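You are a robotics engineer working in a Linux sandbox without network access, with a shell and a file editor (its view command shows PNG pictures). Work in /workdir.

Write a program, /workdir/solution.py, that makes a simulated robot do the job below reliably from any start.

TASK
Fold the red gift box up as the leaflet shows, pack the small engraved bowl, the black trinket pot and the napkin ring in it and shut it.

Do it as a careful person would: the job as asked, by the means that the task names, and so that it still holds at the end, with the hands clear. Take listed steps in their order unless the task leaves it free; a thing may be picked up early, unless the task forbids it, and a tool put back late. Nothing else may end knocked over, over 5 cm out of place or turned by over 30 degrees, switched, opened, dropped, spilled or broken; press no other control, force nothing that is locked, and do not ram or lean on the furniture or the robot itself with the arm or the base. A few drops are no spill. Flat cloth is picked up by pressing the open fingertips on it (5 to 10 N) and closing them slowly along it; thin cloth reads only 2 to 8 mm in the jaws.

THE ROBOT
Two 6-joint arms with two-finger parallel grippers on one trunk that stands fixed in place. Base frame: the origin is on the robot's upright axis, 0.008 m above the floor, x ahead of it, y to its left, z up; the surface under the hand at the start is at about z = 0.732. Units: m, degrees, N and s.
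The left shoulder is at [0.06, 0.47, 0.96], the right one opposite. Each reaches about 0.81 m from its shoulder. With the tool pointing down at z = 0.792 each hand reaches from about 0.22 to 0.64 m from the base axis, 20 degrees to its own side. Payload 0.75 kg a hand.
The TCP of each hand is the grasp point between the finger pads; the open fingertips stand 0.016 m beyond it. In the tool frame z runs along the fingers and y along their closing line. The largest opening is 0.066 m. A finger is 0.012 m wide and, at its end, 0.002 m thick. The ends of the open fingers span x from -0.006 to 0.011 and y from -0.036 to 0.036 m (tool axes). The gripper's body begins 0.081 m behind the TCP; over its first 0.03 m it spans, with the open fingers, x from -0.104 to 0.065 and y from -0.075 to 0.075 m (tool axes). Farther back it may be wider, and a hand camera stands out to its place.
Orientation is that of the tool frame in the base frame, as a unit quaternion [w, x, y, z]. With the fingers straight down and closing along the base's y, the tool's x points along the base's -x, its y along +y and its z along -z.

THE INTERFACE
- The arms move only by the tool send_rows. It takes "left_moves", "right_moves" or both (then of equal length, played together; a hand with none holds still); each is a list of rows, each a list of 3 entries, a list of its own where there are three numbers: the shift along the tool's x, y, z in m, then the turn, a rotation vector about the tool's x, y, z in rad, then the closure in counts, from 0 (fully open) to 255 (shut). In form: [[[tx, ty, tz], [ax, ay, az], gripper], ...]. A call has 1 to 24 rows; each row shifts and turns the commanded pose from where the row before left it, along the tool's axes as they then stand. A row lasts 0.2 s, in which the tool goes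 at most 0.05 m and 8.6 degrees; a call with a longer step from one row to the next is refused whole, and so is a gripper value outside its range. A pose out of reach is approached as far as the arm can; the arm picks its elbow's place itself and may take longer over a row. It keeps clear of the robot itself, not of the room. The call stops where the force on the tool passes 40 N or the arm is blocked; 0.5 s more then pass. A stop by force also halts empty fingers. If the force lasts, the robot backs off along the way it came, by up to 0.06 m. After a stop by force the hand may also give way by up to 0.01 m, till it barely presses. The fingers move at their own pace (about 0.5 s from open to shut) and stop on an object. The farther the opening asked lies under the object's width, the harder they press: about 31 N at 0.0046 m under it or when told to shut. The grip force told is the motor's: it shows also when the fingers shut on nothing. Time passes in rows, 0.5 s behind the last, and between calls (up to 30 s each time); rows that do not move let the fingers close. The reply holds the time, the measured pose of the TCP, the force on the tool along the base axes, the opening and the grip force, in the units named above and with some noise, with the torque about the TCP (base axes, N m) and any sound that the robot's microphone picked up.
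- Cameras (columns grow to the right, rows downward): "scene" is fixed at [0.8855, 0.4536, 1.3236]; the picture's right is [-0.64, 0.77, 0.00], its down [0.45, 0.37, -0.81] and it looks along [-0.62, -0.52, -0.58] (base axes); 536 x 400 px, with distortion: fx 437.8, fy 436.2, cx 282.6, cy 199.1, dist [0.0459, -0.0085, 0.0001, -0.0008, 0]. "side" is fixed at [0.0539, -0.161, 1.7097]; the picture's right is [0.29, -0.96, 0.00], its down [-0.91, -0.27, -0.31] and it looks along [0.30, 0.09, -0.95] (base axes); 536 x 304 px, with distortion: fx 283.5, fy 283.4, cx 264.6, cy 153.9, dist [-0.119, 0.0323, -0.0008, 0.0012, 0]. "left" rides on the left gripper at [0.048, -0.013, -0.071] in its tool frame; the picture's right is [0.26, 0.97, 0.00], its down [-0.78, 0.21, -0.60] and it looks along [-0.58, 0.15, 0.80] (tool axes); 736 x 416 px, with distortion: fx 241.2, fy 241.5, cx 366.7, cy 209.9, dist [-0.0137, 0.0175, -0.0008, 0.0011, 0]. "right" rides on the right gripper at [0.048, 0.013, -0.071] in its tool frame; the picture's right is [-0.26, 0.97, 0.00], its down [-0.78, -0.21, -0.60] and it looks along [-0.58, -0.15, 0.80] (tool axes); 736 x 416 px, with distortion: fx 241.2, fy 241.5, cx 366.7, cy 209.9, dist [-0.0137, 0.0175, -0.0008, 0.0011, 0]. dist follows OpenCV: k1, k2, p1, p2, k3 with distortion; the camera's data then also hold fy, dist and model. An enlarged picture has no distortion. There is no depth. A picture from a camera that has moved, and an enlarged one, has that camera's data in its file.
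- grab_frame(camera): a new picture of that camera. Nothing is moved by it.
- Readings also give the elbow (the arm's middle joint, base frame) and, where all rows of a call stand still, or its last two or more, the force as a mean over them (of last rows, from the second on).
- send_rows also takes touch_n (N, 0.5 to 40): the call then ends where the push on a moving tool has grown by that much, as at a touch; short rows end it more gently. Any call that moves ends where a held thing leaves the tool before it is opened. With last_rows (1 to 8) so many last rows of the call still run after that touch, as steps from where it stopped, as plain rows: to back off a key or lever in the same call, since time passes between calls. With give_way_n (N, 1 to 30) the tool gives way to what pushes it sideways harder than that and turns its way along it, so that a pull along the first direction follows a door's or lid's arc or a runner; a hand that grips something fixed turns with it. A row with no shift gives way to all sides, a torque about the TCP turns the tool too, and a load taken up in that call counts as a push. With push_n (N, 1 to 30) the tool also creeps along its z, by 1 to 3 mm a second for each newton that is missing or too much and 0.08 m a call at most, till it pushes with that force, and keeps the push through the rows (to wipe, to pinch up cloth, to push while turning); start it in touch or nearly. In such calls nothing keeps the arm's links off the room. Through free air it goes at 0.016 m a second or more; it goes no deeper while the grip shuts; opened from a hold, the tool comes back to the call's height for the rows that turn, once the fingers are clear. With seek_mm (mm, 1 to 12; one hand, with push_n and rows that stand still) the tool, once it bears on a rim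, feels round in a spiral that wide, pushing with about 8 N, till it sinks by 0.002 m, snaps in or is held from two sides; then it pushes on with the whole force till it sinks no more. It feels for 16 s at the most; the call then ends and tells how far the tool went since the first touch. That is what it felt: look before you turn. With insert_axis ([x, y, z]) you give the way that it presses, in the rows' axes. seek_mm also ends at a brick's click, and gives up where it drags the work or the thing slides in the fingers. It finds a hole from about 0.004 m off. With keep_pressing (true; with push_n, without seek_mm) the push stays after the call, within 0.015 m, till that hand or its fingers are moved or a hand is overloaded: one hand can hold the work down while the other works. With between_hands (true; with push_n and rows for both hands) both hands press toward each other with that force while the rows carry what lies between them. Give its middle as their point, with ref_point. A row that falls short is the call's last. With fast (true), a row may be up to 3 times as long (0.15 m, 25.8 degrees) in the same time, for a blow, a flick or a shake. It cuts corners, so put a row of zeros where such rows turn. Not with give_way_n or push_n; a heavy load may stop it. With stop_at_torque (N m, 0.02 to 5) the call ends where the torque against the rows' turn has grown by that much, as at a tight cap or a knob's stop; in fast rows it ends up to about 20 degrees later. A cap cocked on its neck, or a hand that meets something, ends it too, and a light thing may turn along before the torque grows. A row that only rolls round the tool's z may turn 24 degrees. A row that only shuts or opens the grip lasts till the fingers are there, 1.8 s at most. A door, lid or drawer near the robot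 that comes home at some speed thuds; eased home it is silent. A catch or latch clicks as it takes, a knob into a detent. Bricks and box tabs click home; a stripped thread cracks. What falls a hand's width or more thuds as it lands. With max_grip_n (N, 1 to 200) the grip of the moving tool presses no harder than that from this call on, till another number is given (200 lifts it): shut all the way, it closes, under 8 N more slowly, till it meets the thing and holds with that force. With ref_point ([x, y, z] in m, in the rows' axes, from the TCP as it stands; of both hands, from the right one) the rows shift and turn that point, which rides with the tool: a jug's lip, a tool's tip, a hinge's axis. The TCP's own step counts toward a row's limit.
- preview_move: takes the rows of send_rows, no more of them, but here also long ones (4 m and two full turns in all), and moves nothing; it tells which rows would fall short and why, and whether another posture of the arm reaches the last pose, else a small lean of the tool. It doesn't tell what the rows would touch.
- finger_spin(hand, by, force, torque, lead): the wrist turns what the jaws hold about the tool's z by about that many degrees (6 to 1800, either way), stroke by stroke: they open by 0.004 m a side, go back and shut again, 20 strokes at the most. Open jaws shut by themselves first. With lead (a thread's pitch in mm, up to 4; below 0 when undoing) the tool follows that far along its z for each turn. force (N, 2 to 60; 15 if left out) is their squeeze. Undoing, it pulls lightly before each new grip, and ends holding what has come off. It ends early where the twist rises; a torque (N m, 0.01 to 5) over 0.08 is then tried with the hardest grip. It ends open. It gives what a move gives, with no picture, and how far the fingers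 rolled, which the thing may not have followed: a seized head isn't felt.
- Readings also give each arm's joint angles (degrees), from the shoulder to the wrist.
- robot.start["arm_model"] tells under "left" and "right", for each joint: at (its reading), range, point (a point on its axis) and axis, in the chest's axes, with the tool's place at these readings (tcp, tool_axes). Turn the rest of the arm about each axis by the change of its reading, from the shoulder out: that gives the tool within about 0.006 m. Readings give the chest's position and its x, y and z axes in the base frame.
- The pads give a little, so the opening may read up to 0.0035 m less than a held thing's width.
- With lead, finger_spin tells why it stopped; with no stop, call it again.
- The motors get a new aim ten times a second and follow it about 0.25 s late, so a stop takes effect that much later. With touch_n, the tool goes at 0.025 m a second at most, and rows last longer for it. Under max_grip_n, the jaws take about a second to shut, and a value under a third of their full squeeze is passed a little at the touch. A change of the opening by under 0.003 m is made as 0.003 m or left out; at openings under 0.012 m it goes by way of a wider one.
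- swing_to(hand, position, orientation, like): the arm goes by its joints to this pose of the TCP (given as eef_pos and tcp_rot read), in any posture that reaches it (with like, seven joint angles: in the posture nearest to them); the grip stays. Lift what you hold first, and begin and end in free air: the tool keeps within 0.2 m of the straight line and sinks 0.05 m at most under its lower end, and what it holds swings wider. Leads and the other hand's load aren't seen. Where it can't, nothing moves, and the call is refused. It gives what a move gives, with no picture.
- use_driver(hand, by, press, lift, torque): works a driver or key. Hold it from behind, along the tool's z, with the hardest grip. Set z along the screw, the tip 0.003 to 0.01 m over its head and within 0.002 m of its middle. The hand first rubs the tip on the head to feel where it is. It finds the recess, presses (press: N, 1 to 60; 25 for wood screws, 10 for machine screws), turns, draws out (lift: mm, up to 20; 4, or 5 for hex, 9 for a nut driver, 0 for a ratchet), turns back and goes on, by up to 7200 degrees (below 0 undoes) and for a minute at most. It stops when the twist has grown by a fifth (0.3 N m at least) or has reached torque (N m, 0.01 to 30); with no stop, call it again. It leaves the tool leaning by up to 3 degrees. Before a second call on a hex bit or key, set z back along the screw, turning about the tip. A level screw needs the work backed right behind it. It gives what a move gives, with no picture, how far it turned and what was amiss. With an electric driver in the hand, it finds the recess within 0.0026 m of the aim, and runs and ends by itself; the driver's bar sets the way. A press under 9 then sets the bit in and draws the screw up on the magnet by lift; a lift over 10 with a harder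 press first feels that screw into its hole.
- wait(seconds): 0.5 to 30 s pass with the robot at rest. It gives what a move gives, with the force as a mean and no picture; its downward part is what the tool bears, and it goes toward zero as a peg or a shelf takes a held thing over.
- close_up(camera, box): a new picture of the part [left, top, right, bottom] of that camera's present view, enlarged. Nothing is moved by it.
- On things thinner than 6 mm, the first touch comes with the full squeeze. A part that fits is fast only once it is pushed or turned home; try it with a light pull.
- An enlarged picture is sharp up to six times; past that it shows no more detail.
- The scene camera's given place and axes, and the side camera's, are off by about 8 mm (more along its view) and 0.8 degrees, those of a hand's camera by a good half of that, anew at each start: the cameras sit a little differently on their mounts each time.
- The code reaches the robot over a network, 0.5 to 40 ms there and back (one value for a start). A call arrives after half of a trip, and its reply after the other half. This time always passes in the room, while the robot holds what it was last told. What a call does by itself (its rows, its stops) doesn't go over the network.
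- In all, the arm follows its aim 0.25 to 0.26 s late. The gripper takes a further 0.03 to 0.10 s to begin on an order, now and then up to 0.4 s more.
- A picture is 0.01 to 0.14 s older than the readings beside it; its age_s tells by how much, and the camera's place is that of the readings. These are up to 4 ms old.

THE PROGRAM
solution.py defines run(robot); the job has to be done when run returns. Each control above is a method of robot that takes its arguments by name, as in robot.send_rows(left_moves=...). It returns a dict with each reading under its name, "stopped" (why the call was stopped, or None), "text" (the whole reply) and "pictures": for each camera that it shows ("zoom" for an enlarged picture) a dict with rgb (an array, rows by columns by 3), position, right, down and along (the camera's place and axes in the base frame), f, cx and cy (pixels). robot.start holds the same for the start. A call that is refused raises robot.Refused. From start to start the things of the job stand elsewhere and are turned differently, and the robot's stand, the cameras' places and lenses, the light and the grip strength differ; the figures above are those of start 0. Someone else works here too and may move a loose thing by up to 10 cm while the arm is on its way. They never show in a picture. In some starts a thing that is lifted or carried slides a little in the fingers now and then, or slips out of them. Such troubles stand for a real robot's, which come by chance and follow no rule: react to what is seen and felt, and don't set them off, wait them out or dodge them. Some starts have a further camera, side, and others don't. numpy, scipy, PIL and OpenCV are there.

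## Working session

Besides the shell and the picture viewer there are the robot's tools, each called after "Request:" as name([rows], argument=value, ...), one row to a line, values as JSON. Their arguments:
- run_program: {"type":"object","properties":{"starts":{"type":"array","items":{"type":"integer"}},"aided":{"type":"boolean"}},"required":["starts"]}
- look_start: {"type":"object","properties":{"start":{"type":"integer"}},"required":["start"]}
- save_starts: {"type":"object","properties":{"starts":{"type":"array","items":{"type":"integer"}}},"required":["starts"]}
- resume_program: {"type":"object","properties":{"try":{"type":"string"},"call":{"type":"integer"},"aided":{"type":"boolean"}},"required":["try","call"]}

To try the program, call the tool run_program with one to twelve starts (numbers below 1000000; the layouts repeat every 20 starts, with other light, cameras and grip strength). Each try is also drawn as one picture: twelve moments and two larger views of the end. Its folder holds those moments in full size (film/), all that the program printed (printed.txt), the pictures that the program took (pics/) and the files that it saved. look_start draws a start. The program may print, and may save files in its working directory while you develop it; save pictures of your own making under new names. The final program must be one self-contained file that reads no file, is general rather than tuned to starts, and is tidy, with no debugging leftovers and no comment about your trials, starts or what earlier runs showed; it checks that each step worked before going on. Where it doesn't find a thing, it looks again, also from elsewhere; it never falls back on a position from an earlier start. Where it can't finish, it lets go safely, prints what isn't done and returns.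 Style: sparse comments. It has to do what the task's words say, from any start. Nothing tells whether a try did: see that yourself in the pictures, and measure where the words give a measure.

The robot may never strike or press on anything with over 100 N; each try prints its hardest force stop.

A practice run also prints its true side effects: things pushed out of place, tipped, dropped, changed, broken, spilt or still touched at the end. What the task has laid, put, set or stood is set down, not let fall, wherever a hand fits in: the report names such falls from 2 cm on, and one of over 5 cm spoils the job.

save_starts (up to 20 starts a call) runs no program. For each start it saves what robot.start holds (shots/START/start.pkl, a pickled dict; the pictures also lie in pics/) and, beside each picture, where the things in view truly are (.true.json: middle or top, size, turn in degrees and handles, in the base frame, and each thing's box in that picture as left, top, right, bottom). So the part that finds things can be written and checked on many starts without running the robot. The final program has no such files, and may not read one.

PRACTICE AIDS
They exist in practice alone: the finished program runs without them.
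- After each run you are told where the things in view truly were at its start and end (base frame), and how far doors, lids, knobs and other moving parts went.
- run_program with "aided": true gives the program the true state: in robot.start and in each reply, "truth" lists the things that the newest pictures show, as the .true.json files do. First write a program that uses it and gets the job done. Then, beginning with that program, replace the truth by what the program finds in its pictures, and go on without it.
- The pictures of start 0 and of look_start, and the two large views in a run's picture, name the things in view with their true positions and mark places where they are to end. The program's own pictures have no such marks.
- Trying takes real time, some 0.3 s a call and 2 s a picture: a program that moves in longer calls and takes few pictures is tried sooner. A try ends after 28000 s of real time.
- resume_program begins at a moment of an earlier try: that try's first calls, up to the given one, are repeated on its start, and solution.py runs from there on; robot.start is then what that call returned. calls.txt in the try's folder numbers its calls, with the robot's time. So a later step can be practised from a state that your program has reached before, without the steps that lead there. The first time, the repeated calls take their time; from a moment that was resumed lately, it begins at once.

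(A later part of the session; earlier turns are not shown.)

```bash
cd /workdir && head -18 $(ls -d runs/* | tail -1)/printed.txt | sed 's/  */ /g'
```

```text
air err [-1.06 0.82 1.17] lag [ 0.02 0.2 0.1 0.52 -0.46 -0.61] lead [-1. 1. 1. 1. -1. -1.] F [ 1. -0.1 2. ] [-0.09, 0.07, -0.09] 0.066
0.003 err [-1.02 0.56 0.72] lag [ 0.01 0.07 0.06 0.41 -0.46 -0.63] lead [-1. 1. 0.8 1. -1. -1. ] F [1. 0.3 2.4] [-0.11, 0.11, -0.07] 0.066
0.001 err [-1.44 1.28 -0.55] lag [ 0.16 -0.15 -0.08 0.15 -0.36 -0.03] lead [-1. 1. 0.6 1. -1. -1. ] F [-0.1 0.7 2.8] [-0.08, 0.1, -0.09] 0.066
-0.001 err [-0.53 1.65 1.12] lag [ 0.17 0.2 -0.13 0.42 -0.33 -0.36] lead [-1. 1. 0.5 1. -1. -1. ] F [-2.9 1.9 7.4] [0.11, 0.22, -0.03] 0.0659
-0.002 err [-0.42 1.84 2.03] lag [ 0.2 0.39 -0.2 0.54 -0.39 -0.73] lead [-1. 1. 0.4 1. -1. -1. ] F [-5.3 3.3 11.3] [0.22, 0.3, 0.0] 0.0658
-0.003 err [-0.3 1.91 2.83] lag [ 0.21 0.58 -0.33 0.48 -0.35 -0.8 ] lead [-1. 1. 0.3 1. -1. -1. ] F [-6.6 3.5 16.3] [0.46, 0.35, 0.02] 0.0655
-0.004 err [-0.2 1.93 3.84] lag [ 0.28 0.69 -0.29 0.74 -0.65 -1.07] lead [-1. 1. 0.1 1. -1. -1. ] F [-9.1 6.9 21.8] [0.61, 0.5, -0.07] 0.0655
-0.006 err [-0.1 2.12 5.62] lag [ 0.25 1.09 -0.43 1.19 -0.72 -1.86] lead [-1. 1. -0.1 1. -1. -1. ] F [-11.1 6.7 24.9] [0.78, 0.5, 0.06] 0.0652
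wait err [-0.01 2.13 5.62] lag [ 0.25 1.08 -0.41 1.2 -0.72 -1.88] lead [-1. 1. -0.1 1. -1. -1. ] F [-13. 6.8 24.6] [0.83, 0.46, 0.09] 0.0652
-0.004 err [-0.22 2.05 4.14] lag [ 0.3 -1.17 -0.25 0.57 -0.32 -1.05] lead [-1. -1. 0.1 -1. 1. 1. ] F [-1.7 0.5 4.1] [0.18, 0.1, 0.17] 0.0655
-0.002 err [-0.42 1.75 2.32] lag [ 0.18 -1.45 -0.22 0.21 0.03 -0.45] lead [-1. -1. 0.4 -1. 1. 1. ] F [ 1.6 0.3 -2.1] [-0.02, 0.07, -0.01] 0.0658
0 err [-0.87 1.88 0.5 ] lag [ 0.12 -1.77 -0.09 0.28 0.17 -0.23] lead [-1. -1. 0.6 -1. 1. 1. ] F [ 2.3 1. -3.6] [-0.01, -0.01, 0.04] 0.066
0.002 err [-0.39 1.9 0.17] lag [ 0.05 -1.76 -0.08 0.1 0.46 -0.07] lead [-1. -1. 0.7 -1. 1. 1. ] F [ 2.3 0.9 -5.3] [0.06, -0.12, 0.09] 0.066
again err [-1.43 0.86 1.05] lag [ 0.08 0.17 -0.18 0.38 -0.48 -0.54] lead [-1. 1. 0.5 1. -1. -1. ] F [-5.2 1.2 11.4] [0.24, 0.18, -0.03] 0.0656
-0.002 err [-1.31 2.77 1.03] lag [ 0.7 0.21 -0.37 0.69 -0.5 -0.22] lead [ 1. 1. -0. 1. -1. 1.] F [-6.2 5.3 13.6] [0.36, 0.25, -0.13] 0.0658
-0.004 err [-0.49 4.68 0.92] lag [ 1.06 0.13 -0.43 0.99 -0.66 -1.12] lead [ 1. 1. -0.5 1. -1. 1. ] F [-11.9 9. 16.5] [0.53, 0.34, 0.17] 0.066
-0.008 err [-0.15 8.28 0.99] lag [ 1.67 0.21 -0.67 1.38 -0.74 -1.37] lead [ 1. 1. -1. 1. -1. 1.] F [-14.1 15.6 20.5] [0.75, 0.46, 0.25] 0.066
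-0.012 err [ 0.49 11.58 0.84] lag [ 2.14 0.28 -0.7 1.82 -0.66 -1.99] lead [ 1. 1. -1. 1. -1. 1.] F [-17.3 22. 26. ] [1.07, 0.56, 0.31] 0.066
```

```bash
cd /workdir && ls && wc -l src/*.py && cat src/a_geom.py src/b_model.py src/c_vision.py
```

```text
build.py
pics
runs
shots
solution.py
src
start0
tools
  101 src/a_geom.py
   86 src/b_model.py
   42 src/c_vision.py
  152 src/d_arm.py
   50 src/dev.py
   49 src/e0.py
   62 src/e1.py
   19 src/e2.py
  155 src/e_track.py
   21 src/x.py
  737 total
import math

import cv2
import numpy as np
from scipy.spatial.transform import Rotation

HANDS = ("left", "right")
X, Y, Z = np.eye(3)


def unit(v):
    v = np.asarray(v, float)
    return v / np.linalg.norm(v)


def rot(w):
    return cv2.Rodrigues(np.asarray(w, float))[0]


def rotvec(R):
    return Rotation.from_matrix(R).as_rotvec()


def turn(axis, degrees):
    return rot(np.asarray(axis, float) * math.radians(degrees))


def pose(R=None, p=(0, 0, 0)):
    T = np.eye(4)
    if R is not None:
        T[:3, :3] = R
    T[:3, 3] = p
    return T


def inv(T):
    return pose(T[:3, :3].T, -T[:3, :3].T @ T[:3, 3])


def apply(T, points):
    return np.asarray(points, float) @ T[:3, :3].T + T[:3, 3]


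def twist(x):
    return pose(rot(x[3:6]), x[:3])


def about(point, axis, degrees):
    R = turn(axis, degrees)
    return pose(R, point - R @ point)


def between(A, B, s):
    R = A[:3, :3] @ rot(s * rotvec(A[:3, :3].T @ B[:3, :3]))
    return pose(R, A[:3, 3] + s * (B[:3, 3] - A[:3, 3]))


def gap(A, B):
    """Distance (m) and angle (degrees) between two poses."""
    return (np.linalg.norm(A[:3, 3] - B[:3, 3]),
            math.degrees(np.linalg.norm(rotvec(A[:3, :3].T @ B[:3, :3]))))


class Chain:
    """Kinematics of one arm in the base frame; angles in degrees."""

    def __init__(self, model, chest):
        real = [i for i, a in enumerate(model["axis"]) if np.linalg.norm(a) > 0.5]
        self.real = real
        self.at = np.array(model["at"], float)[real]
        self.range = np.array(model["range"], float)[real]
        self.point = np.array(model["point"], float)[real] + chest
        self.axis = np.array([unit(model["axis"][i]) for i in real])
        U, _, V = np.linalg.svd(np.array(model["tool_axes"], float).T)
        self.tool = pose(U @ V, np.array(model["tcp"]) + chest)

    def links(self, q):
        T, points, axes = np.eye(4), [], []
        for p, a, d in zip(self.point, self.axis, q - self.at):
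            points.append(T[:3, :3] @ p + T[:3, 3])
            axes.append(T[:3, :3] @ a)
            T = T @ about(p, a, d)
        return T @ self.tool, np.array(points), np.array(axes)

    def fk(self, q):
        return self.links(q)[0]

    def jacobian(self, q):
        T, points, axes = self.links(q)
        return T, np.vstack([np.cross(axes, T[:3, 3] - points).T, axes.T])

    def ik(self, goal, q):
        q = np.array(q, float)
        for _ in range(40):
            T, J = self.jacobian(q)
            e = np.r_[goal[:3, 3] - T[:3, 3], rotvec(goal[:3, :3] @ T[:3, :3].T)]
            if np.abs(e).max() < 2e-5:
                return q, True
            step = np.degrees(np.linalg.solve(J.T @ J + 1e-5 * np.eye(6), J.T @ e))
            q = np.clip(q + step * min(1.0, 20 / np.abs(step).max()), *self.range.T)
        return q, False
from a_geom import *  # BUILD-DROP


# The blank in its own frame: x toward the far side wall, y toward the lid, z up, origin mid-floor.
CARD = 0.0032
HALF_X, HALF_Y, WALL = 0.0965, 0.0865, 0.0532


def mirrored(half):
    return half + [(-x, y) for x, y in reversed(half)]


def blank_panels():
    """name: (parent, hinge point, hinge axis, outline); outlines in mm."""
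    panels = {
        "floor": (None, (0, 0), X, mirrored([(96.5, -86.5), (96.5, 86.5)])),
        "front": ("floor", (0, -86.5), -X, mirrored([(96.5, -86.5), (98, -93), (98, -139.7)])),
        "top": ("front", (0, -139.7), -X, mirrored([(93.4, -139.7), (93.2, -146.3)])),
        "inner": ("top", (0, -146.3), -X, mirrored(
            [(93.2, -146.3), (90.3, -195.8), (70.7, -195.8), (68.2, -198.7), (37.9, -198.7), (35, -195.8)])),
        "back": ("floor", (0, 86.5), X, mirrored([(97, 86.5), (97, 139.7)])),
        "lid": ("back", (0, 139.7), X, mirrored(
            [(93.7, 139.7), (93.7, 145.3), (92, 145.3), (92, 296), (93.7, 296), (93.7, 303.2)])),
        "tuck": ("lid", (0, 303.2), X, mirrored([(88, 303.2), (76.3, 347.6)])),
    }
    for tag, s in (("far", 1), ("near", -1)):
        def flip(points, t=1):
            return [(s * x, t * y) for x, y in points]
        ear = [(100, 83.2), (100, 142.2), (137.3, 142.2), (147.6, 122.4), (147.6, 83.2)]
        wing = [(92, 145.3), (101.6, 146.7), (110.2, 152.2), (120, 162.8), (129, 176.4), (138, 194.5),
                (138, 277.7), (93.7, 296), (92, 296)]
        side = [(96.5, -83.2), (149.7, -83.2), (149.7, 83.2), (96.5, 83.2)]
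        panels[tag + "_side"] = ("floor", (s * 96.5, 0), -s * Y, flip(side))
        panels[tag + "_front_ear"] = (tag + "_side", (0, -83.2), -X, flip(ear, -1))
        panels[tag + "_back_ear"] = (tag + "_side", (0, 83.2), X, flip(ear))
        panels[tag + "_wing"] = ("lid", (s * 92, 0), -s * Y, flip(wing))
    return {k: (parent, np.array([*hinge, 0.0]) / 1000, axis, np.array(outline, float) / 1000)
            for k, (parent, hinge, axis, outline) in panels.items()}


PANELS = blank_panels()
NAMES = list(PANELS)
FOLDS = NAMES[1:]
SLOTS = [np.array([(s * 35, -82.5), (s * 71.6, -82.5), (s * 71.6, -77.5), (s * 35, -77.5)]) / 1000 for s in (1, -1)]


def inside(polygon, points):
    x, y = points[:, :1], points[:, 1:2]
    (x0, y0), (x1, y1) = polygon.T, np.roll(polygon, -1, 0).T
    crosses = ((y0 > y) != (y1 > y)) & (x < x0 + (y - y0) * (x1 - x0) / (y1 - y0 + 1e-12))
    return crosses.sum(1) % 2 == 1


def cut_samples(step=0.004):
    """Points along the cut edges of the flat blank: panel number, point, outward normal."""
    owner, points, normals = [], [], []
    rings = [(i, PANELS[k][3], 1) for i, k in enumerate(NAMES)] + [(0, s, -1) for s in SLOTS]
    for i, ring, sense in rings:
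        for a, b in zip(ring, np.roll(ring, -1, 0)):
            count = int(np.linalg.norm(b - a) / step)
            if count < 2:
                continue
            p = a + (b - a) * ((np.arange(count) + 0.5) / count)[:, None]
            n = unit([b[1] - a[1], a[0] - b[0]])
            if inside(ring, p[:1] + 1e-4 * n)[0] == (sense > 0):
                n = -n
            joined = np.zeros(count, bool)
            for j, k in enumerate(NAMES):
                if j != i:
                    joined |= inside(PANELS[k][3], p + 5e-4 * n)
            for q in p[~joined]:
                owner.append(i)
                points.append([*q, 0.0])
                normals.append([*n, 0.0])
    return np.array(owner), np.array(points), np.array(normals)


CUT_OWNER, CUT_POINT, CUT_NORMAL = cut_samples()


def panel_poses(frame, angles):
    poses = {"floor": frame}
    for k in FOLDS:
        parent, hinge, axis, _ = PANELS[k]
        poses[k] = poses[parent] @ about(hinge, axis, angles.get(k, 0.0))
    return poses
from b_model import *  # BUILD-DROP


class View:
    """One picture with its lens and the camera pose that was read with it."""

    def __init__(self, picture):
        self.rgb = picture["rgb"]
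        self.height, self.width = self.rgb.shape[:2]
        self.f = np.array([picture["f"], picture.get("fy", picture["f"])])
        self.centre = np.array([picture["cx"], picture["cy"]])
        self.dist = np.array(picture.get("dist", np.zeros(5)), float)
        U, _, V = np.linalg.svd(np.array([picture["right"], picture["down"], picture["along"]]).T)
        self.read = pose(U @ V, picture["position"])
        self.smooth = cv2.GaussianBlur(self.rgb.astype(np.float32), (0, 0), 0.8)
        r, g, b = np.moveaxis(self.smooth, 2, 0)
        self.redness = r - np.maximum(g, b)

    def pixels(self, points):
        """Pixels of points given in the camera's frame."""
        p = points[:, :2] / np.maximum(points[:, 2:], 1e-3)
        x, y = p.T
        r2 = np.minimum(x * x + y * y, 4.0)
        k1, k2, p1, p2, k3 = self.dist
        radial = 1 + r2 * (k1 + r2 * (k2 + r2 * k3))
        bent = np.c_[x * radial + 2 * p1 * x * y + p2 * (r2 + 2 * x * x),
                     y * radial + p1 * (r2 + 2 * y * y) + 2 * p2 * x * y]
        return bent * self.f + self.centre

    def rays(self, pixels):
        K = np.array([[self.f[0], 0, self.centre[0]], [0, self.f[1], self.centre[1]], [0, 0, 1]])
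        p = cv2.undistortPoints(np.asarray(pixels, np.float64).reshape(-1, 1, 2), K, self.dist)[:, 0]
        return np.c_[p, np.ones(len(p))]

    def within(self, pixels, margin=2):
        x, y = pixels[..., 0], pixels[..., 1]
        return (x > margin) & (y > margin) & (x < self.width - 1 - margin) & (y < self.height - 1 - margin)


def sample(image, pixels):
    pixels = pixels.astype(np.float32)
    return cv2.remap(image, pixels[..., 0], pixels[..., 1], cv2.INTER_LINEAR, borderMode=cv2.BORDER_REPLICATE)
```

```bash
cd /workdir && cat src/d_arm.py src/e_track.py src/dev.py src/x.py build.py tools/mont.py
```

```text
from c_vision import *  # BUILD-DROP


TIP = np.array([0.0025, 0.0, 0.016])
OPEN = 0.066
# Per joint: stiffness (N m per degree), friction's play (degrees), and play and sag per N m of weight borne.
STIFFNESS = np.array([3.0, 4.2, 3.5, 0.6, 0.8, 0.5])
PLAY = np.array([0.165, 0.46, 0.39, 0.17, 0.21, 0.22])
LOADED_PLAY = np.array([0, 0.1, 0, 0, 0, 0])
SAG = np.array([0, 0.21, 0.08, 0.5, 0.3, 0])


class Failed(Exception):
    pass


def tool(tip, along, jaw, offset=0.0):
    """Tool pose with the fingers along `along`, closing along `jaw`, and the tip point `offset` up the jaw at `tip`."""
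    z = unit(along)
    y = unit(jaw - z * (np.asarray(jaw) @ z))
    R = np.c_[np.cross(y, z), y, z]
    return pose(R, np.asarray(tip) - R @ (TIP + offset * Y))


def read_pose(reply, hand):
    w, x, y, z = reply[hand + "_tcp_rot"]
    return pose(Rotation.from_quat([x, y, z, w]).as_matrix(), reply[hand + "_eef_pos"])


class Arm:
    """One arm: the motors' readings, their calibration and the pose last commanded."""

    def __init__(self, start, hand):
        self.hand = hand
        self.chain = Chain(start["arm_model"][hand], np.array(start["chest position"]))
        self.shoulder = self.chain.point[1]
        self.offsets = np.zeros(6)
        self.nominal_mount = inv(self.chain.tool) @ View(start["pictures"][hand]).read
        self.mount = self.nominal_mount.copy()
        self.update(start)
        self.command = read_pose(start, hand)
        self.aim = self.q.copy()
        self.lead = np.zeros(6)
        self.opening = OPEN
        self.press = np.zeros(3)
        self.trim = np.zeros(6)

    def update(self, reply):
        joints = np.array(reply[self.hand + "_joint angles"], float)[self.chain.real]
        self.q = self.chain.ik(read_pose(reply, self.hand), joints)[0]
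        self.width = reply[self.hand + "_width"]
        self.force = np.array(reply[self.hand + "_force"])

    @property
    def pose(self):
        return self.chain.fk(self.q + self.offsets)

    @property
    def goal(self):
        return self.chain.fk(self.aim + self.offsets)

    def joints(self, T, seed=None):
        q, ok = self.chain.ik(T, (self.aim if seed is None else seed) + self.offsets)
        return q - self.offsets, ok and q[2] > 17

    def lead_to(self, T, force):
        """The command that brings the tool to T, each joint led through its friction, and presses with `force`."""
        q, ok = self.joints(T)
        if not ok:
            raise Failed(f"the {self.hand} arm can't reach {np.round(T[:3, 3], 3)}")
        self.lead = np.clip(self.lead + (q - self.aim) / 0.08, -1, 1)
        self.aim = q
        T, points, axes = self.chain.links(q)
        elbow, wrist = points[2], points[4]
        masses = [(1, 0.8, 0.7 * elbow + 0.3 * points[1]), (2, 0.32, 0.65 * elbow + 0.35 * wrist),
                  (3, 0.41, 0.15 * elbow + 0.85 * wrist), (4, 0.12, wrist + 0.045 * T[:3, 2]),
                  (5, 0.6, apply(T, [-0.012, 0, -0.1]))]
        weight = sum(9.81 * mass * (np.cross(Z, place - points) * axes).sum(1) * (np.arange(6) <= link)
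                     for link, mass, place in masses)
        give = (np.cross(apply(T, TIP) - points, force) * axes).sum(1) / STIFFNESS
        return self.chain.fk(q + self.lead * (PLAY + LOADED_PLAY * np.abs(weight)) - SAG * weight + give + self.trim)


class Step:
    """A waypoint of one hand; what is left out stays as it was."""

    def __init__(self, T=None, opening=None, force=None, speed=0.025):
        self.T, self.opening, self.force, self.speed = T, opening, force, speed


class Mover:
    def __init__(self, robot):
        self.robot = robot
        self.arms = {hand: Arm(robot.start, hand) for hand in HANDS}
        self.left, self.right = self.arms.values()

    def took(self, reply):
        self.reply = reply
        for arm in self.arms.values():
            arm.update(reply)
        return reply

    def swing(self, arm, T):
        q, _ = arm.joints(T, arm.q)
        command = arm.chain.fk(q)
        x, y, z, w = Rotation.from_matrix(command[:3, :3]).as_quat()
        like = np.zeros(7)
        like[arm.chain.real] = q
        self.took(self.robot.swing_to(hand=arm.hand, position=command[:3, 3].tolist(), orientation=[w, x, y, z],
                                      like=like.tolist()))
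        arm.command, arm.aim, arm.lead, arm.press = command, arm.q.copy(), np.zeros(6), np.zeros(3)

    def play(self, plans, **options):
        """Run the hands through their lists of steps, side by side."""
        rows = {arm: [] for arm in plans}
        for i in range(max(map(len, plans.values()))):
            legs = {}
            for arm, steps in plans.items():
                step = steps[i] if i < len(steps) else Step()
                start = arm.goal
                legs[arm] = (start, start if step.T is None else step.T, arm.opening,
                             arm.opening if step.opening is None else step.opening, arm.press,
                             arm.press if step.force is None else np.asarray(step.force, float), step.speed)
            count = max(max(1, math.ceil(gap(a, b)[0] / speed), math.ceil(gap(a, b)[1] / min(7, 500 * speed)))
                        for a, b, *_, speed in legs.values())
            for s in np.arange(1, count + 1) / count:
                commands = {}
                for arm, (a, b, open0, open1, press0, press1, _) in legs.items():
                    arm.opening, arm.press = open0 + s * (open1 - open0), press0 + s * (press1 - press0)
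                    commands[arm] = arm.lead_to(between(a, b, s), arm.press)
                parts = max(math.ceil(max(gap(arm.command, c)[0] / 0.049, gap(arm.command, c)[1] / 8.4, 1e-9))
                            for arm, c in commands.items())
                for arm, c in commands.items():
                    for k in range(parts):
                        there = between(arm.command, c, 1 / (parts - k))
                        row = inv(arm.command) @ there
                        rows[arm].append([row[:3, 3].tolist(), rotvec(row[:3, :3]).tolist(),
                                          int(round(255 * (1 - arm.opening / OPEN)))])
                        arm.command = there
        for i in range(0, len(next(iter(rows.values()))), 24):
            reply = self.took(self.robot.send_rows(**{arm.hand + "_moves": r[i:i + 24] for arm, r in rows.items()},
                                                   **options))
            if reply["stopped"] or "out of reach" in reply["text"]:
                raise Failed(reply["stopped"] or reply["text"])

    def go(self, arm, *steps, **options):
        self.play({arm: [s if isinstance(s, Step) else Step(s) for s in steps]}, **options)

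    def shot(self, camera, box=None):
        reply = self.robot.close_up(camera=camera, box=box) if box else self.robot.grab_frame(camera=camera)
        self.last_picture = reply
        return Shot(next(iter(reply["pictures"].values())), camera, self.arms.get(camera))
from d_arm import *  # BUILD-DROP


ANCESTRY = np.zeros((len(NAMES), len(FOLDS)))
for _i, _k in enumerate(NAMES):
    while _k != "floor":
        ANCESTRY[_i, FOLDS.index(_k)] = 1
        _k = PANELS[_k][0]


def first_hit(poses, origin, points):
    """For the ray to each point, where it first meets the card (1 at the point itself, inf if nowhere)."""
    nearest = np.full(len(points), np.inf)
    for k, T in poses.items():
        o, d = apply(inv(T), origin), (points - origin) @ T[:3, :3]
        s = (math.copysign(CARD / 2, o[2]) - o[2]) / (d[:, 2] + 1e-12)
        flat = o[:2] + s[:, None] * d[:, :2]
        hit = (s > 0) & inside(PANELS[k][3], flat)
        if k == "floor":
            hit &= ~(inside(SLOTS[0], flat) | inside(SLOTS[1], flat))
        nearest[hit] = np.minimum(nearest[hit], s[hit])
    return nearest


class Shot:
    def __init__(self, picture, camera, arm=None):
        self.view, self.camera, self.arm = View(picture), camera, arm
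        if arm:
            self.q = arm.chain.ik(self.view.read @ inv(arm.nominal_mount), arm.q)[0]
        view = self.view
        dull = (view.redness < 0.35 * view.smooth[..., 0]) & (view.smooth.max(2) < 90) | (view.smooth.max(2) < 60)
        dark = cv2.morphologyEx(dull.astype(np.uint8), cv2.MORPH_OPEN, np.ones((9, 9), np.uint8))
        self.hidden = cv2.dilate(dark, np.ones((5, 5), np.uint8)).astype(np.float32)


def find_edges(shot, cam, poses, reach):
    """Match the visible cut edges with red borders in the picture, up to `reach` pixels off."""
    view, eye = shot.view, cam[:3, 3]
    T = np.array([poses[k] for k in NAMES])[CUT_OWNER]
    mid = np.einsum("nij,nj->ni", T[:, :3, :3], CUT_POINT) + T[:, :3, 3]
    out = np.einsum("nij,nj->ni", T[:, :3, :3], CUT_NORMAL)
    facing = ((eye - mid) * T[:, :3, 2]).sum(1) / np.linalg.norm(eye - mid, axis=1)
    local = CUT_POINT + np.outer(np.sign(facing) * CARD / 2, Z)
    P = mid + T[:, :3, 2] * local[:, 2:]
    to_cam = inv(cam)
    seen = apply(to_cam, P)
    px = view.pixels(seen)
    ok = view.within(px) & (seen[:, 2] > 0.03) & (np.abs(facing) > 0.1)
    owner, local, P, out, px, T, depth = (a[ok] for a in (CUT_OWNER, local, P, out, px, T, seen[:, 2]))
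    if len(P) == 0:
        return owner, local, px, px, 0
    tangent = view.pixels(apply(to_cam, P + 1e-4 * np.cross(T[:, :3, 2], out))) - px
    n = np.c_[tangent[:, 1], -tangent[:, 0]] / (np.linalg.norm(tangent, axis=1)[:, None] + 1e-12)
    outward = ((view.pixels(apply(to_cam, P + 1e-4 * out)) - px) * n).sum(1) / 1e-4
    n *= np.sign(outward)[:, None]
    per_pixel = out / np.maximum(np.abs(outward), 1.0)[:, None]
    ok = first_hit(poses, eye, P - 0.5 * per_pixel) > 1 - 0.002 / depth
    clear = np.isinf(first_hit(poses, eye, P + max(2.0, 0.5 * reach) * per_pixel))
    ray = (eye - P) / np.linalg.norm(eye - P, axis=1)[:, None]
    rim = CARD * (ray * out).sum(1) * view.f[0] / depth > 1.5
    ok &= clear | (rim & (reach <= 6))
    ok &= sample(shot.hidden, px[None])[0] < 0.5
    owner, local, px, n = owner[ok], local[ok], px[ok], n[ok]
    if len(px) == 0:
        return owner, local, px, n, 0
    s = np.arange(-reach - 1, reach + 1.01, 0.5)
    line = px[:, None] + n[:, None] * s[None, :, None]
    profile = sample(view.redness, line)
    drop = profile[:, :-4] - profile[:, 4:]
    drop[(sample(shot.hidden, line)[:, 2:-2] > 0.1) | ~view.within(line)[:, 2:-2]] = 0
    best = np.argmax(drop * (1 - 0.3 * (s[2:-2] / reach) ** 2), 1)
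    i, k = np.arange(len(best)), np.clip(best, 1, drop.shape[1] - 2)
    a, b, c = drop[i, k - 1], drop[i, k], drop[i, k + 1]
    found = (b > 14) & (k == best) & (np.minimum(a, c) > 0)
    shift = s[2:-2][k] + 0.5 * np.clip(0.5 * (a - c) / (a - 2 * b + c - 1e-6), -1, 1)
    return owner[found], local[found], (px + n * shift[:, None])[found], n[found], len(px)


def edge_residuals(view, cam, poses, match):
    """Pixel distances of the matches, their points, and the gradient with respect to each point."""
    owner, local, target, n = match[:4]
    T = np.array([poses[k] for k in NAMES])[owner]
    P = np.einsum("nij,nj->ni", T[:, :3, :3], local) + T[:, :3, 3]
    to_cam = inv(cam)
    r = ((view.pixels(apply(to_cam, P)) - target) * n).sum(1)
    g = np.array([((view.pixels(apply(to_cam, P + 1e-5 * e)) - target) * n).sum(1) - r for e in np.eye(3)]).T / 1e-5
    return r, P, g


def by_motion(P, g, T):
    """Change of the residuals as their points move by a twist in the frame T."""
    return np.c_[g @ T[:3, :3], np.cross(P - T[:3, 3], g) @ T[:3, :3]]


def by_turns(P, g, points, axes):
    return np.einsum("nji,ni->nj", np.cross(axes[None], P[:, None] - points[None]), g) * math.pi / 180


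def robust(r, floor=0.5):
    scale = max(floor, 1.5 * np.median(np.abs(r)))
    return 1 / (scale * (1 + (r / (1.5 * scale)) ** 2)) ** 2


def calibrate(shots, arms, frame, fixed, reaches=(40, 30, 20, 12, 8, 5, 3, 3, 2)):
    """Fit the flat blank's place, the joints' offsets and the cameras' mounts to all the shots at once."""
    spread = [0.05, 0.05, 0.03, 1e-4, 1e-4, 0.3]
    first = {}
    for name in [*HANDS, *fixed]:
        first[name] = len(spread)
        spread += [0.004] * 3 + [0.005] * 3 + [0.7, 0.6, 0.7, 2.5, 2.0, 2.0] if name in HANDS else [0.01] * 3 + [0.012] * 3
    spread = np.array(spread)
    x = np.zeros(len(spread))
    for hand, arm in arms.items():
        mount = inv(arm.nominal_mount) @ arm.mount
        x[first[hand]:first[hand] + 12] = np.r_[mount[:3, 3], rotvec(mount[:3, :3]), arm.offsets]
    for name, T in fixed.items():
        x[first[name]:first[name] + 6] = np.r_[T[:3, 3], rotvec(T[:3, :3])]
    slack = np.diag(1 / np.array([3e-4] * 3 + [1e-3] * 3) ** 2)

    def camera(shot):
        i = first[shot.camera]
        if not shot.arm:
            return shot.view.read @ twist(x[i:i + 6]), None, None
        T, points, axes = shot.arm.chain.links(shot.q + x[i + 6:i + 12])
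        return T @ shot.arm.nominal_mount @ twist(x[i:i + 6]), points, axes

    for reach in reaches:
        poses = panel_poses(frame @ twist(x[:6]), {})
        matches = [find_edges(shot, camera(shot)[0], poses, reach) for shot in shots]
        for _ in range(3):
            poses = panel_poses(frame @ twist(x[:6]), {})
            H, b, errors = np.diag(1 / spread ** 2), x / spread ** 2, []
            for shot, match in zip(shots, matches):
                if len(match[0]) < 20:
                    errors.append(np.inf)
                    continue
                cam, points, axes = camera(shot)
                r, P, g = edge_residuals(shot.view, cam, poses, match)
                i, J = first[shot.camera], np.zeros((len(r), len(x)))
                J[:, :6] = by_motion(P, g, poses["floor"])
                J[:, i:i + 6] = own = -by_motion(P, g, cam)
                if shot.arm:
                    J[:, i + 6:i + 12] = -by_turns(P, g, points, axes)
                w = robust(r) / 3
                link = J.T @ (own * w[:, None]) @ np.linalg.inv(own.T @ (own * w[:, None]) + slack)
                H += J.T @ (J * w[:, None]) - link @ own.T @ (J * w[:, None])
                b += J.T @ (w * r) - link @ own.T @ (w * r)
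                errors.append(np.median(np.abs(r)))
            x -= np.linalg.solve(H, b)
    for hand, arm in arms.items():
        i = first[hand]
        arm.mount, arm.offsets = arm.nominal_mount @ twist(x[i:i + 6]), x[i + 6:i + 12].copy()
    for name in fixed:
        fixed[name] = twist(x[first[name]:first[name] + 6])
    return frame @ twist(x[:6]), np.array(errors)
from e_track import *  # BUILD-DROP
import pickle
np.set_printoptions(precision=1, suppress=True, linewidth=200)
DOWN=np.diag([-1.,1,-1])
SHORT={'front wall':'F','wall top':'T','inner wall':'I','back wall':'B','lid':'L','lid flap':'K','left side':'nS','right side':'fS','left front ear':'nFE','right front ear':'fFE','left back ear':'nBE','right back ear':'fBE','left lid wing':'nW','right lid wing':'fW'}
def tdict(truth): return {x['name'].replace('red gift box','').strip():x for x in truth}
def trueframe(truth):
    T=tdict(truth)
    return pose(turn(Z,T['']['yaw']),T['']['centre'])
def tstr(truth,all=False):
    T=tdict(truth or [])
    s=' '.join(f"{SHORT[k]}={x['now']:.0f}" for k,x in T.items() if k in SHORT and (all or abs(x['now'])>0.5))
    if '' in T: s+=f" box{[round(c*1000) for c in T['']['centre']]} y{T['']['yaw']:.0f} t{T['']['tilt']}"
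    return s
class Dev(Mover):
    n=0
    def say(s,tag,*arms):
        out=''
        for a in arms:
            P=inv(s.frame)@a.pose; G=inv(s.frame)@a.goal
            out+=f" {a.hand[0]} tip{apply(P,TIP)*1000} err{(apply(P,TIP)-apply(G,TIP))*1000} F{a.force} w{a.width*1000:.1f}"
        print(tag,out.replace('  ',' '),'|',tstr(s.reply.get('truth')),flush=True)
    def snap(s,tag,p=(0,0,0),size=0.3,cam='scene'):
        if cam in HANDS: sh=s.shot(cam)
        else:
            v=View(s.robot.start['pictures'][cam]) if not hasattr(s,'views') else s.views[cam]
            c=apply(inv(v.read),apply(s.frame,[p])); px=v.pixels(c)[0]; w=size/c[0,2]*v.f[0]/2; h=w*v.height/v.width
            x0=min(max(0,px[0]-w),v.width-2*w); y0=min(max(0,px[1]-h),v.height-2*h)
            sh=s.shot(cam,[int(x0),int(y0),int(x0+2*w),int(y0+2*h)])
        im=sh.view.rgb[...,::-1].copy(); cv2.putText(im,str(tag),(5,22),0,.7,(0,255,255),2)
        cv2.imwrite(f's{s.n:03d}.jpg',im); s.n+=1
        return sh
    def B(s,T): return s.frame@T
    def calib(s):
        s.frame=trueframe(s.robot.start['truth']); c=s.frame[:3,3]; shots=[]
        for a,sg in((s.left,1),(s.right,-1)): s.swing(a,pose(turn(Z,-45*sg)@DOWN,[0.3,0.3*sg,0.98]))
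        for a,sg in((s.right,-1),(s.left,1)):
            for yaw,lean,dy,hz in ((-90,20,.16,.2),(-30,15,.06,.2),(20,15,.1,.16),(-140,15,.08,.15),(-70,35,.1,.12),(-60,0,.15,.16)):
                p=c+[-0.02,sg*dy,hz]; d=unit((p-a.shoulder)*[1,1,0])
                for extra in range(0,60,5):
                    T=pose(turn(np.cross(d,Z),lean+extra)@turn(Z,yaw*sg)@DOWN,p)
                    q,ok=a.joints(T)
                    if ok and q[2]>30: break
                s.go(a,Step(T,speed=.04),Step(),Step()); shots.append(s.shot(a.hand))
            s.go(a,Step(pose(turn(Z,-45*sg)@DOWN,[0.3,0.3*sg,0.95]),speed=.04))
        s.frame,err=calibrate(shots,s.arms,s.frame,{})
        print('cal',np.round(err*10),s.frame[:3,3]*1000,s.left.offsets,s.right.offsets)
        print('STATE=',repr(s.state()))
    def state(s):
        return pickle.dumps({'frame':s.frame.tolist(),**{h:{k:np.asarray(getattr(a,k)).tolist() for k in('offsets','mount','nominal_mount','command','aim','lead','opening','press')} for h,a in s.arms.items()}},0).hex()[:0]
def run(robot):
    s=Dev(robot); s.frame=trueframe(robot.start['truth']); L,R=s.left,s.right
    L.offsets=np.array([-0.25,0.36,-0.5,-0.18,2.21,-1.63]); s.frame[:3,3]=[.374,-.005,.7468]
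    s.swing(R,pose(turn(Z,45)@DOWN,[0.3,-0.3,0.98])); s.swing(L,pose(turn(Z,-45)@DOWN,[0.3,0.3,0.98]))
    np.set_printoptions(precision=2)
    def show(t):
        qc=L.chain.ik(L.command,L.q)[0]; J=L.chain.jacobian(L.q)[1]
        print(t,'err',(L.pose-L.goal)[:3,3]*1000,'lag',qc-L.q,'lead',L.lead.round(1),'F',L.force,s.reply['left_wrist_torque'],L.width)
    for y,ph in((0.38,30),(0.05,0)):
        ph=math.radians(ph); al=np.array([0,-math.sin(ph),-math.cos(ph)])
        S=lambda z,dy=0:s.B(tool([0,y+dy,z],al,Y,L.opening/2))
        s.go(L,Step(opening=0.066 if y>.3 else 0)); s.go(L,S(0.08)); s.go(L,S(0.01)); show('air')
        try:
            for z in (0.003,0.001,-.001,-.002,-.003,-.004,-.006): s.go(L,Step(S(z),speed=.01)); show(z)
            s.took(robot.wait(seconds=3)); show('wait')
            for z in (-.004,-.002,0,.002): s.go(L,Step(S(z),speed=.01)); show(z)
            s.go(L,S(0.01)); s.go(L,Step(S(-0.001),speed=.003)); show('again')
            for dy in (-.002,-.004,-.008,-.012): s.go(L,Step(S(-.001,dy),speed=.003)); show(dy)
        except Failed as e:
            print(e); L.command=read_pose(s.reply,'left'); L.aim=L.q.copy()
        s.go(L,S(0.08))
import sys,re
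out=[]
for f in sys.argv[1:]:
    t=open(f'/workdir/src/{f}.py').read()
    t=''.join(l for l in t.splitlines(True) if 'BUILD-DROP' not in l).strip('\n')
    out.append(t)
open('/workdir/solution.py','w').write('\n\n\n'.join(out)+'\n')
compile(open('/workdir/solution.py').read(),'s','exec')
import sys,glob,cv2,numpy as np
d=sorted(glob.glob('/workdir/runs/*'))[-1] if len(sys.argv)<2 or sys.argv[1]=='-' else glob.glob('/workdir/runs/'+sys.argv[1]+'*')[0]
fs=sorted(glob.glob(d+'/s[0-9]*.jpg'))
if len(sys.argv)>2 and sys.argv[2]!='-': fs=[fs[i] for i in eval('np.r_['+sys.argv[2]+']') if i<len(fs)]
cols=int(sys.argv[3]) if len(sys.argv)>3 else 3
W=int(sys.argv[4]) if len(sys.argv)>4 else 480
H=W*3//4; ims=[]
for f in fs:
    im=cv2.imread(f); k=min(W/im.shape[1],H/im.shape[0]); im=cv2.resize(im,None,fx=k,fy=k,interpolation=cv2.INTER_AREA)[:H,:W]
    ims.append(cv2.copyMakeBorder(im,0,H-im.shape[0],0,W-im.shape[1],0))
ims+=[ims[0]*0]*(-len(ims)%cols)
cv2.imwrite('/tmp/a.png',np.vstack([np.hstack(ims[i:i+cols]) for i in range(0,len(ims),cols)])); print(d,len(fs))
```

View /workdir/start0/pics/000_scene.png

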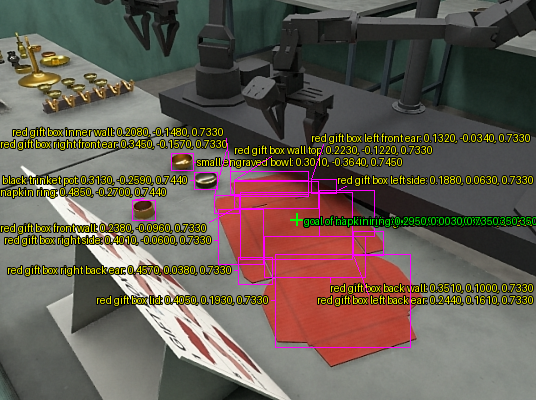

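```bash
cd /workdir && ls runs pics shots shots/12 shots/12/pics; ls runs/*011*; cat shots/12/pics/*scene.true.json | head -c 5000
```

```text
pics:

runs:
002_start6
003_start6
004_start6
006_start12
007_start12
008_start12
009_start12
010_start12
011_start12

shots:
0
1
10
1006
101
102
11
119
12
13
14
15
16
17
18
19
2
20
26
3
4
46
5
5013
6
7
8
9

shots/12:
pics
start.pkl

shots/12/pics:
000_left.json
000_left.png
000_left.true.json
000_right.json
000_right.png
000_right.true.json
000_scene.json
000_scene.png
000_scene.true.json
000_side.json
000_side.png
000_side.true.json
calls.txt
film
film.png
pics
printed.txt
solution.py
{"time_s": 0.0, "things": [{"name": "red gift box", "centre": [0.377, -0.009, 0.747], "size": [0.193, 0.173, 0.003], "yaw": 2.0, "tilt": 0, "foot_top_z": [0.746, 0.749], "box": [244, 177, 334, 256]}, {"name": "small engraved bowl", "centre": [0.304, -0.256, 0.758], "size": [0.055, 0.055, 0.025], "yaw": -94.0, "tilt": 0, "foot_top_z": [0.746, 0.77], "box": [367, 180, 389, 198]}, {"name": "red gift box inside", "top": [0.377, -0.007, 0.749], "size": [0.166, 0.136], "yaw": 2.0}, {"name": "black trinket pot", "centre": [0.556, -0.155, 0.758], "size": [0.052, 0.052, 0.025], "yaw": 83.0, "tilt": 0, "foot_top_z": [0.746, 0.771], "box": [286, 139, 304, 157]}, {"name": "napkin ring", "centre": [0.416, -0.265, 0.757], "size": [0.046, 0.046, 0.023], "yaw": -2.0, "tilt": 0, "foot_top_z": [0.746, 0.768], "box": [347, 155, 364, 173]}, {"name": "red gift box inner wall", "centre": [0.383, -0.181, 0.747], "handles": [[0.384, -0.199, 0.747]], "moves": "turns", "axis": [-1.0, -0.04, 0.0], "pivot": [0.382, -0.155, 0.747], "now": -0.0, "shut_open": [90.0, 0.0], "box": [310, 161, 366, 213]}, {"name": "red gift box back wall", "centre": [0.373, 0.105, 0.747], "moves":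 "turns", "axis": [1.0, 0.04, 0.0], "pivot": [0.374, 0.078, 0.747], "now": -0.0, "shut_open": [90.0, 0.0], "box": [221, 211, 278, 267]}, {"name": "red gift box left side", "centre": [0.254, -0.013, 0.747], "moves": "turns", "axis": [-0.04, 1.0, 0.0], "pivot": [0.281, -0.012, 0.747], "now": 0.0, "shut_open": [90.0, 0.0], "box": [278, 225, 345, 271]}, {"name": "red gift box wall top", "centre": [0.382, -0.152, 0.747], "moves": "turns", "axis": [-1.0, -0.04, 0.0], "pivot": [0.382, -0.148, 0.747], "now": -0.0, "shut_open": [90.0, 0.0], "box": [308, 168, 352, 214]}, {"name": "red gift box left back ear", "centre": [0.25, 0.1, 0.747], "handles": [[0.26, 0.123, 0.747]], "moves": "turns", "axis": [1.0, 0.04, 0.0], "pivot": [0.25, 0.07, 0.747], "now": 0.0, "shut_open": [90.0, 0.0], "box": [258, 256, 290, 280]}, {"name": "red gift box front wall", "centre": [0.381, -0.122, 0.747], "moves": "turns", "axis": [-1.0, -0.04, 0.0], "pivot": [0.38, -0.095, 0.747], "now": -0.0, "shut_open": [90.0, 0.0], "box": [292, 168, 351, 224]}, {"name": "red gift box right side", "centre": [0.5, -0.004, 0.747], "moves": "turns", "axis": [0.04, -1.0, 0.0], "pivot": [0.473, -0.005, 0.747], "now": 0.0, "shut_open": [90.0, 0.0], "box": [241, 165, 290, 201]}, {"name": "red gift box right back ear", "centre": [0.496, 0.108, 0.747], "handles": [[0.491, 0.131, 0.747]], "moves": "turns", "axis": [1.0, 0.04, 0.0], "pivot": [0.498, 0.079, 0.747], "now": 0.0, "shut_open": [90.0, 0.0], "box": [212, 206, 224, 212]}, {"name": "red gift box left front ear", "centre": [0.258, -0.125, 0.747], "handles": [[0.269, -0.148, 0.747]], "moves": "turns", "axis": [-1.0, -0.04, 0.0], "pivot": [0.256, -0.096, 0.747], "now": -0.0, "shut_open": [90.0, 0.0], "box": [334, 215, 361, 238]}, {"name": "red gift box right front ear", "centre":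 [0.504, -0.117, 0.747], "handles": [[0.5, -0.14, 0.747]], "moves": "turns", "axis": [-1.0, -0.04, 0.0], "pivot": [0.504, -0.087, 0.747], "now": -0.0, "shut_open": [90.0, 0.0], "box": [280, 159, 308, 177]}, {"name": "red gift box lid", "centre": [0.369, 0.213, 0.747], "moves": "turns", "axis": [1.0, 0.04, 0.0], "pivot": [0.372, 0.131, 0.747], "now": 0.0, "shut_open": [90.0, 0.0], "box": [163, 236, 258, 300]}]}
```

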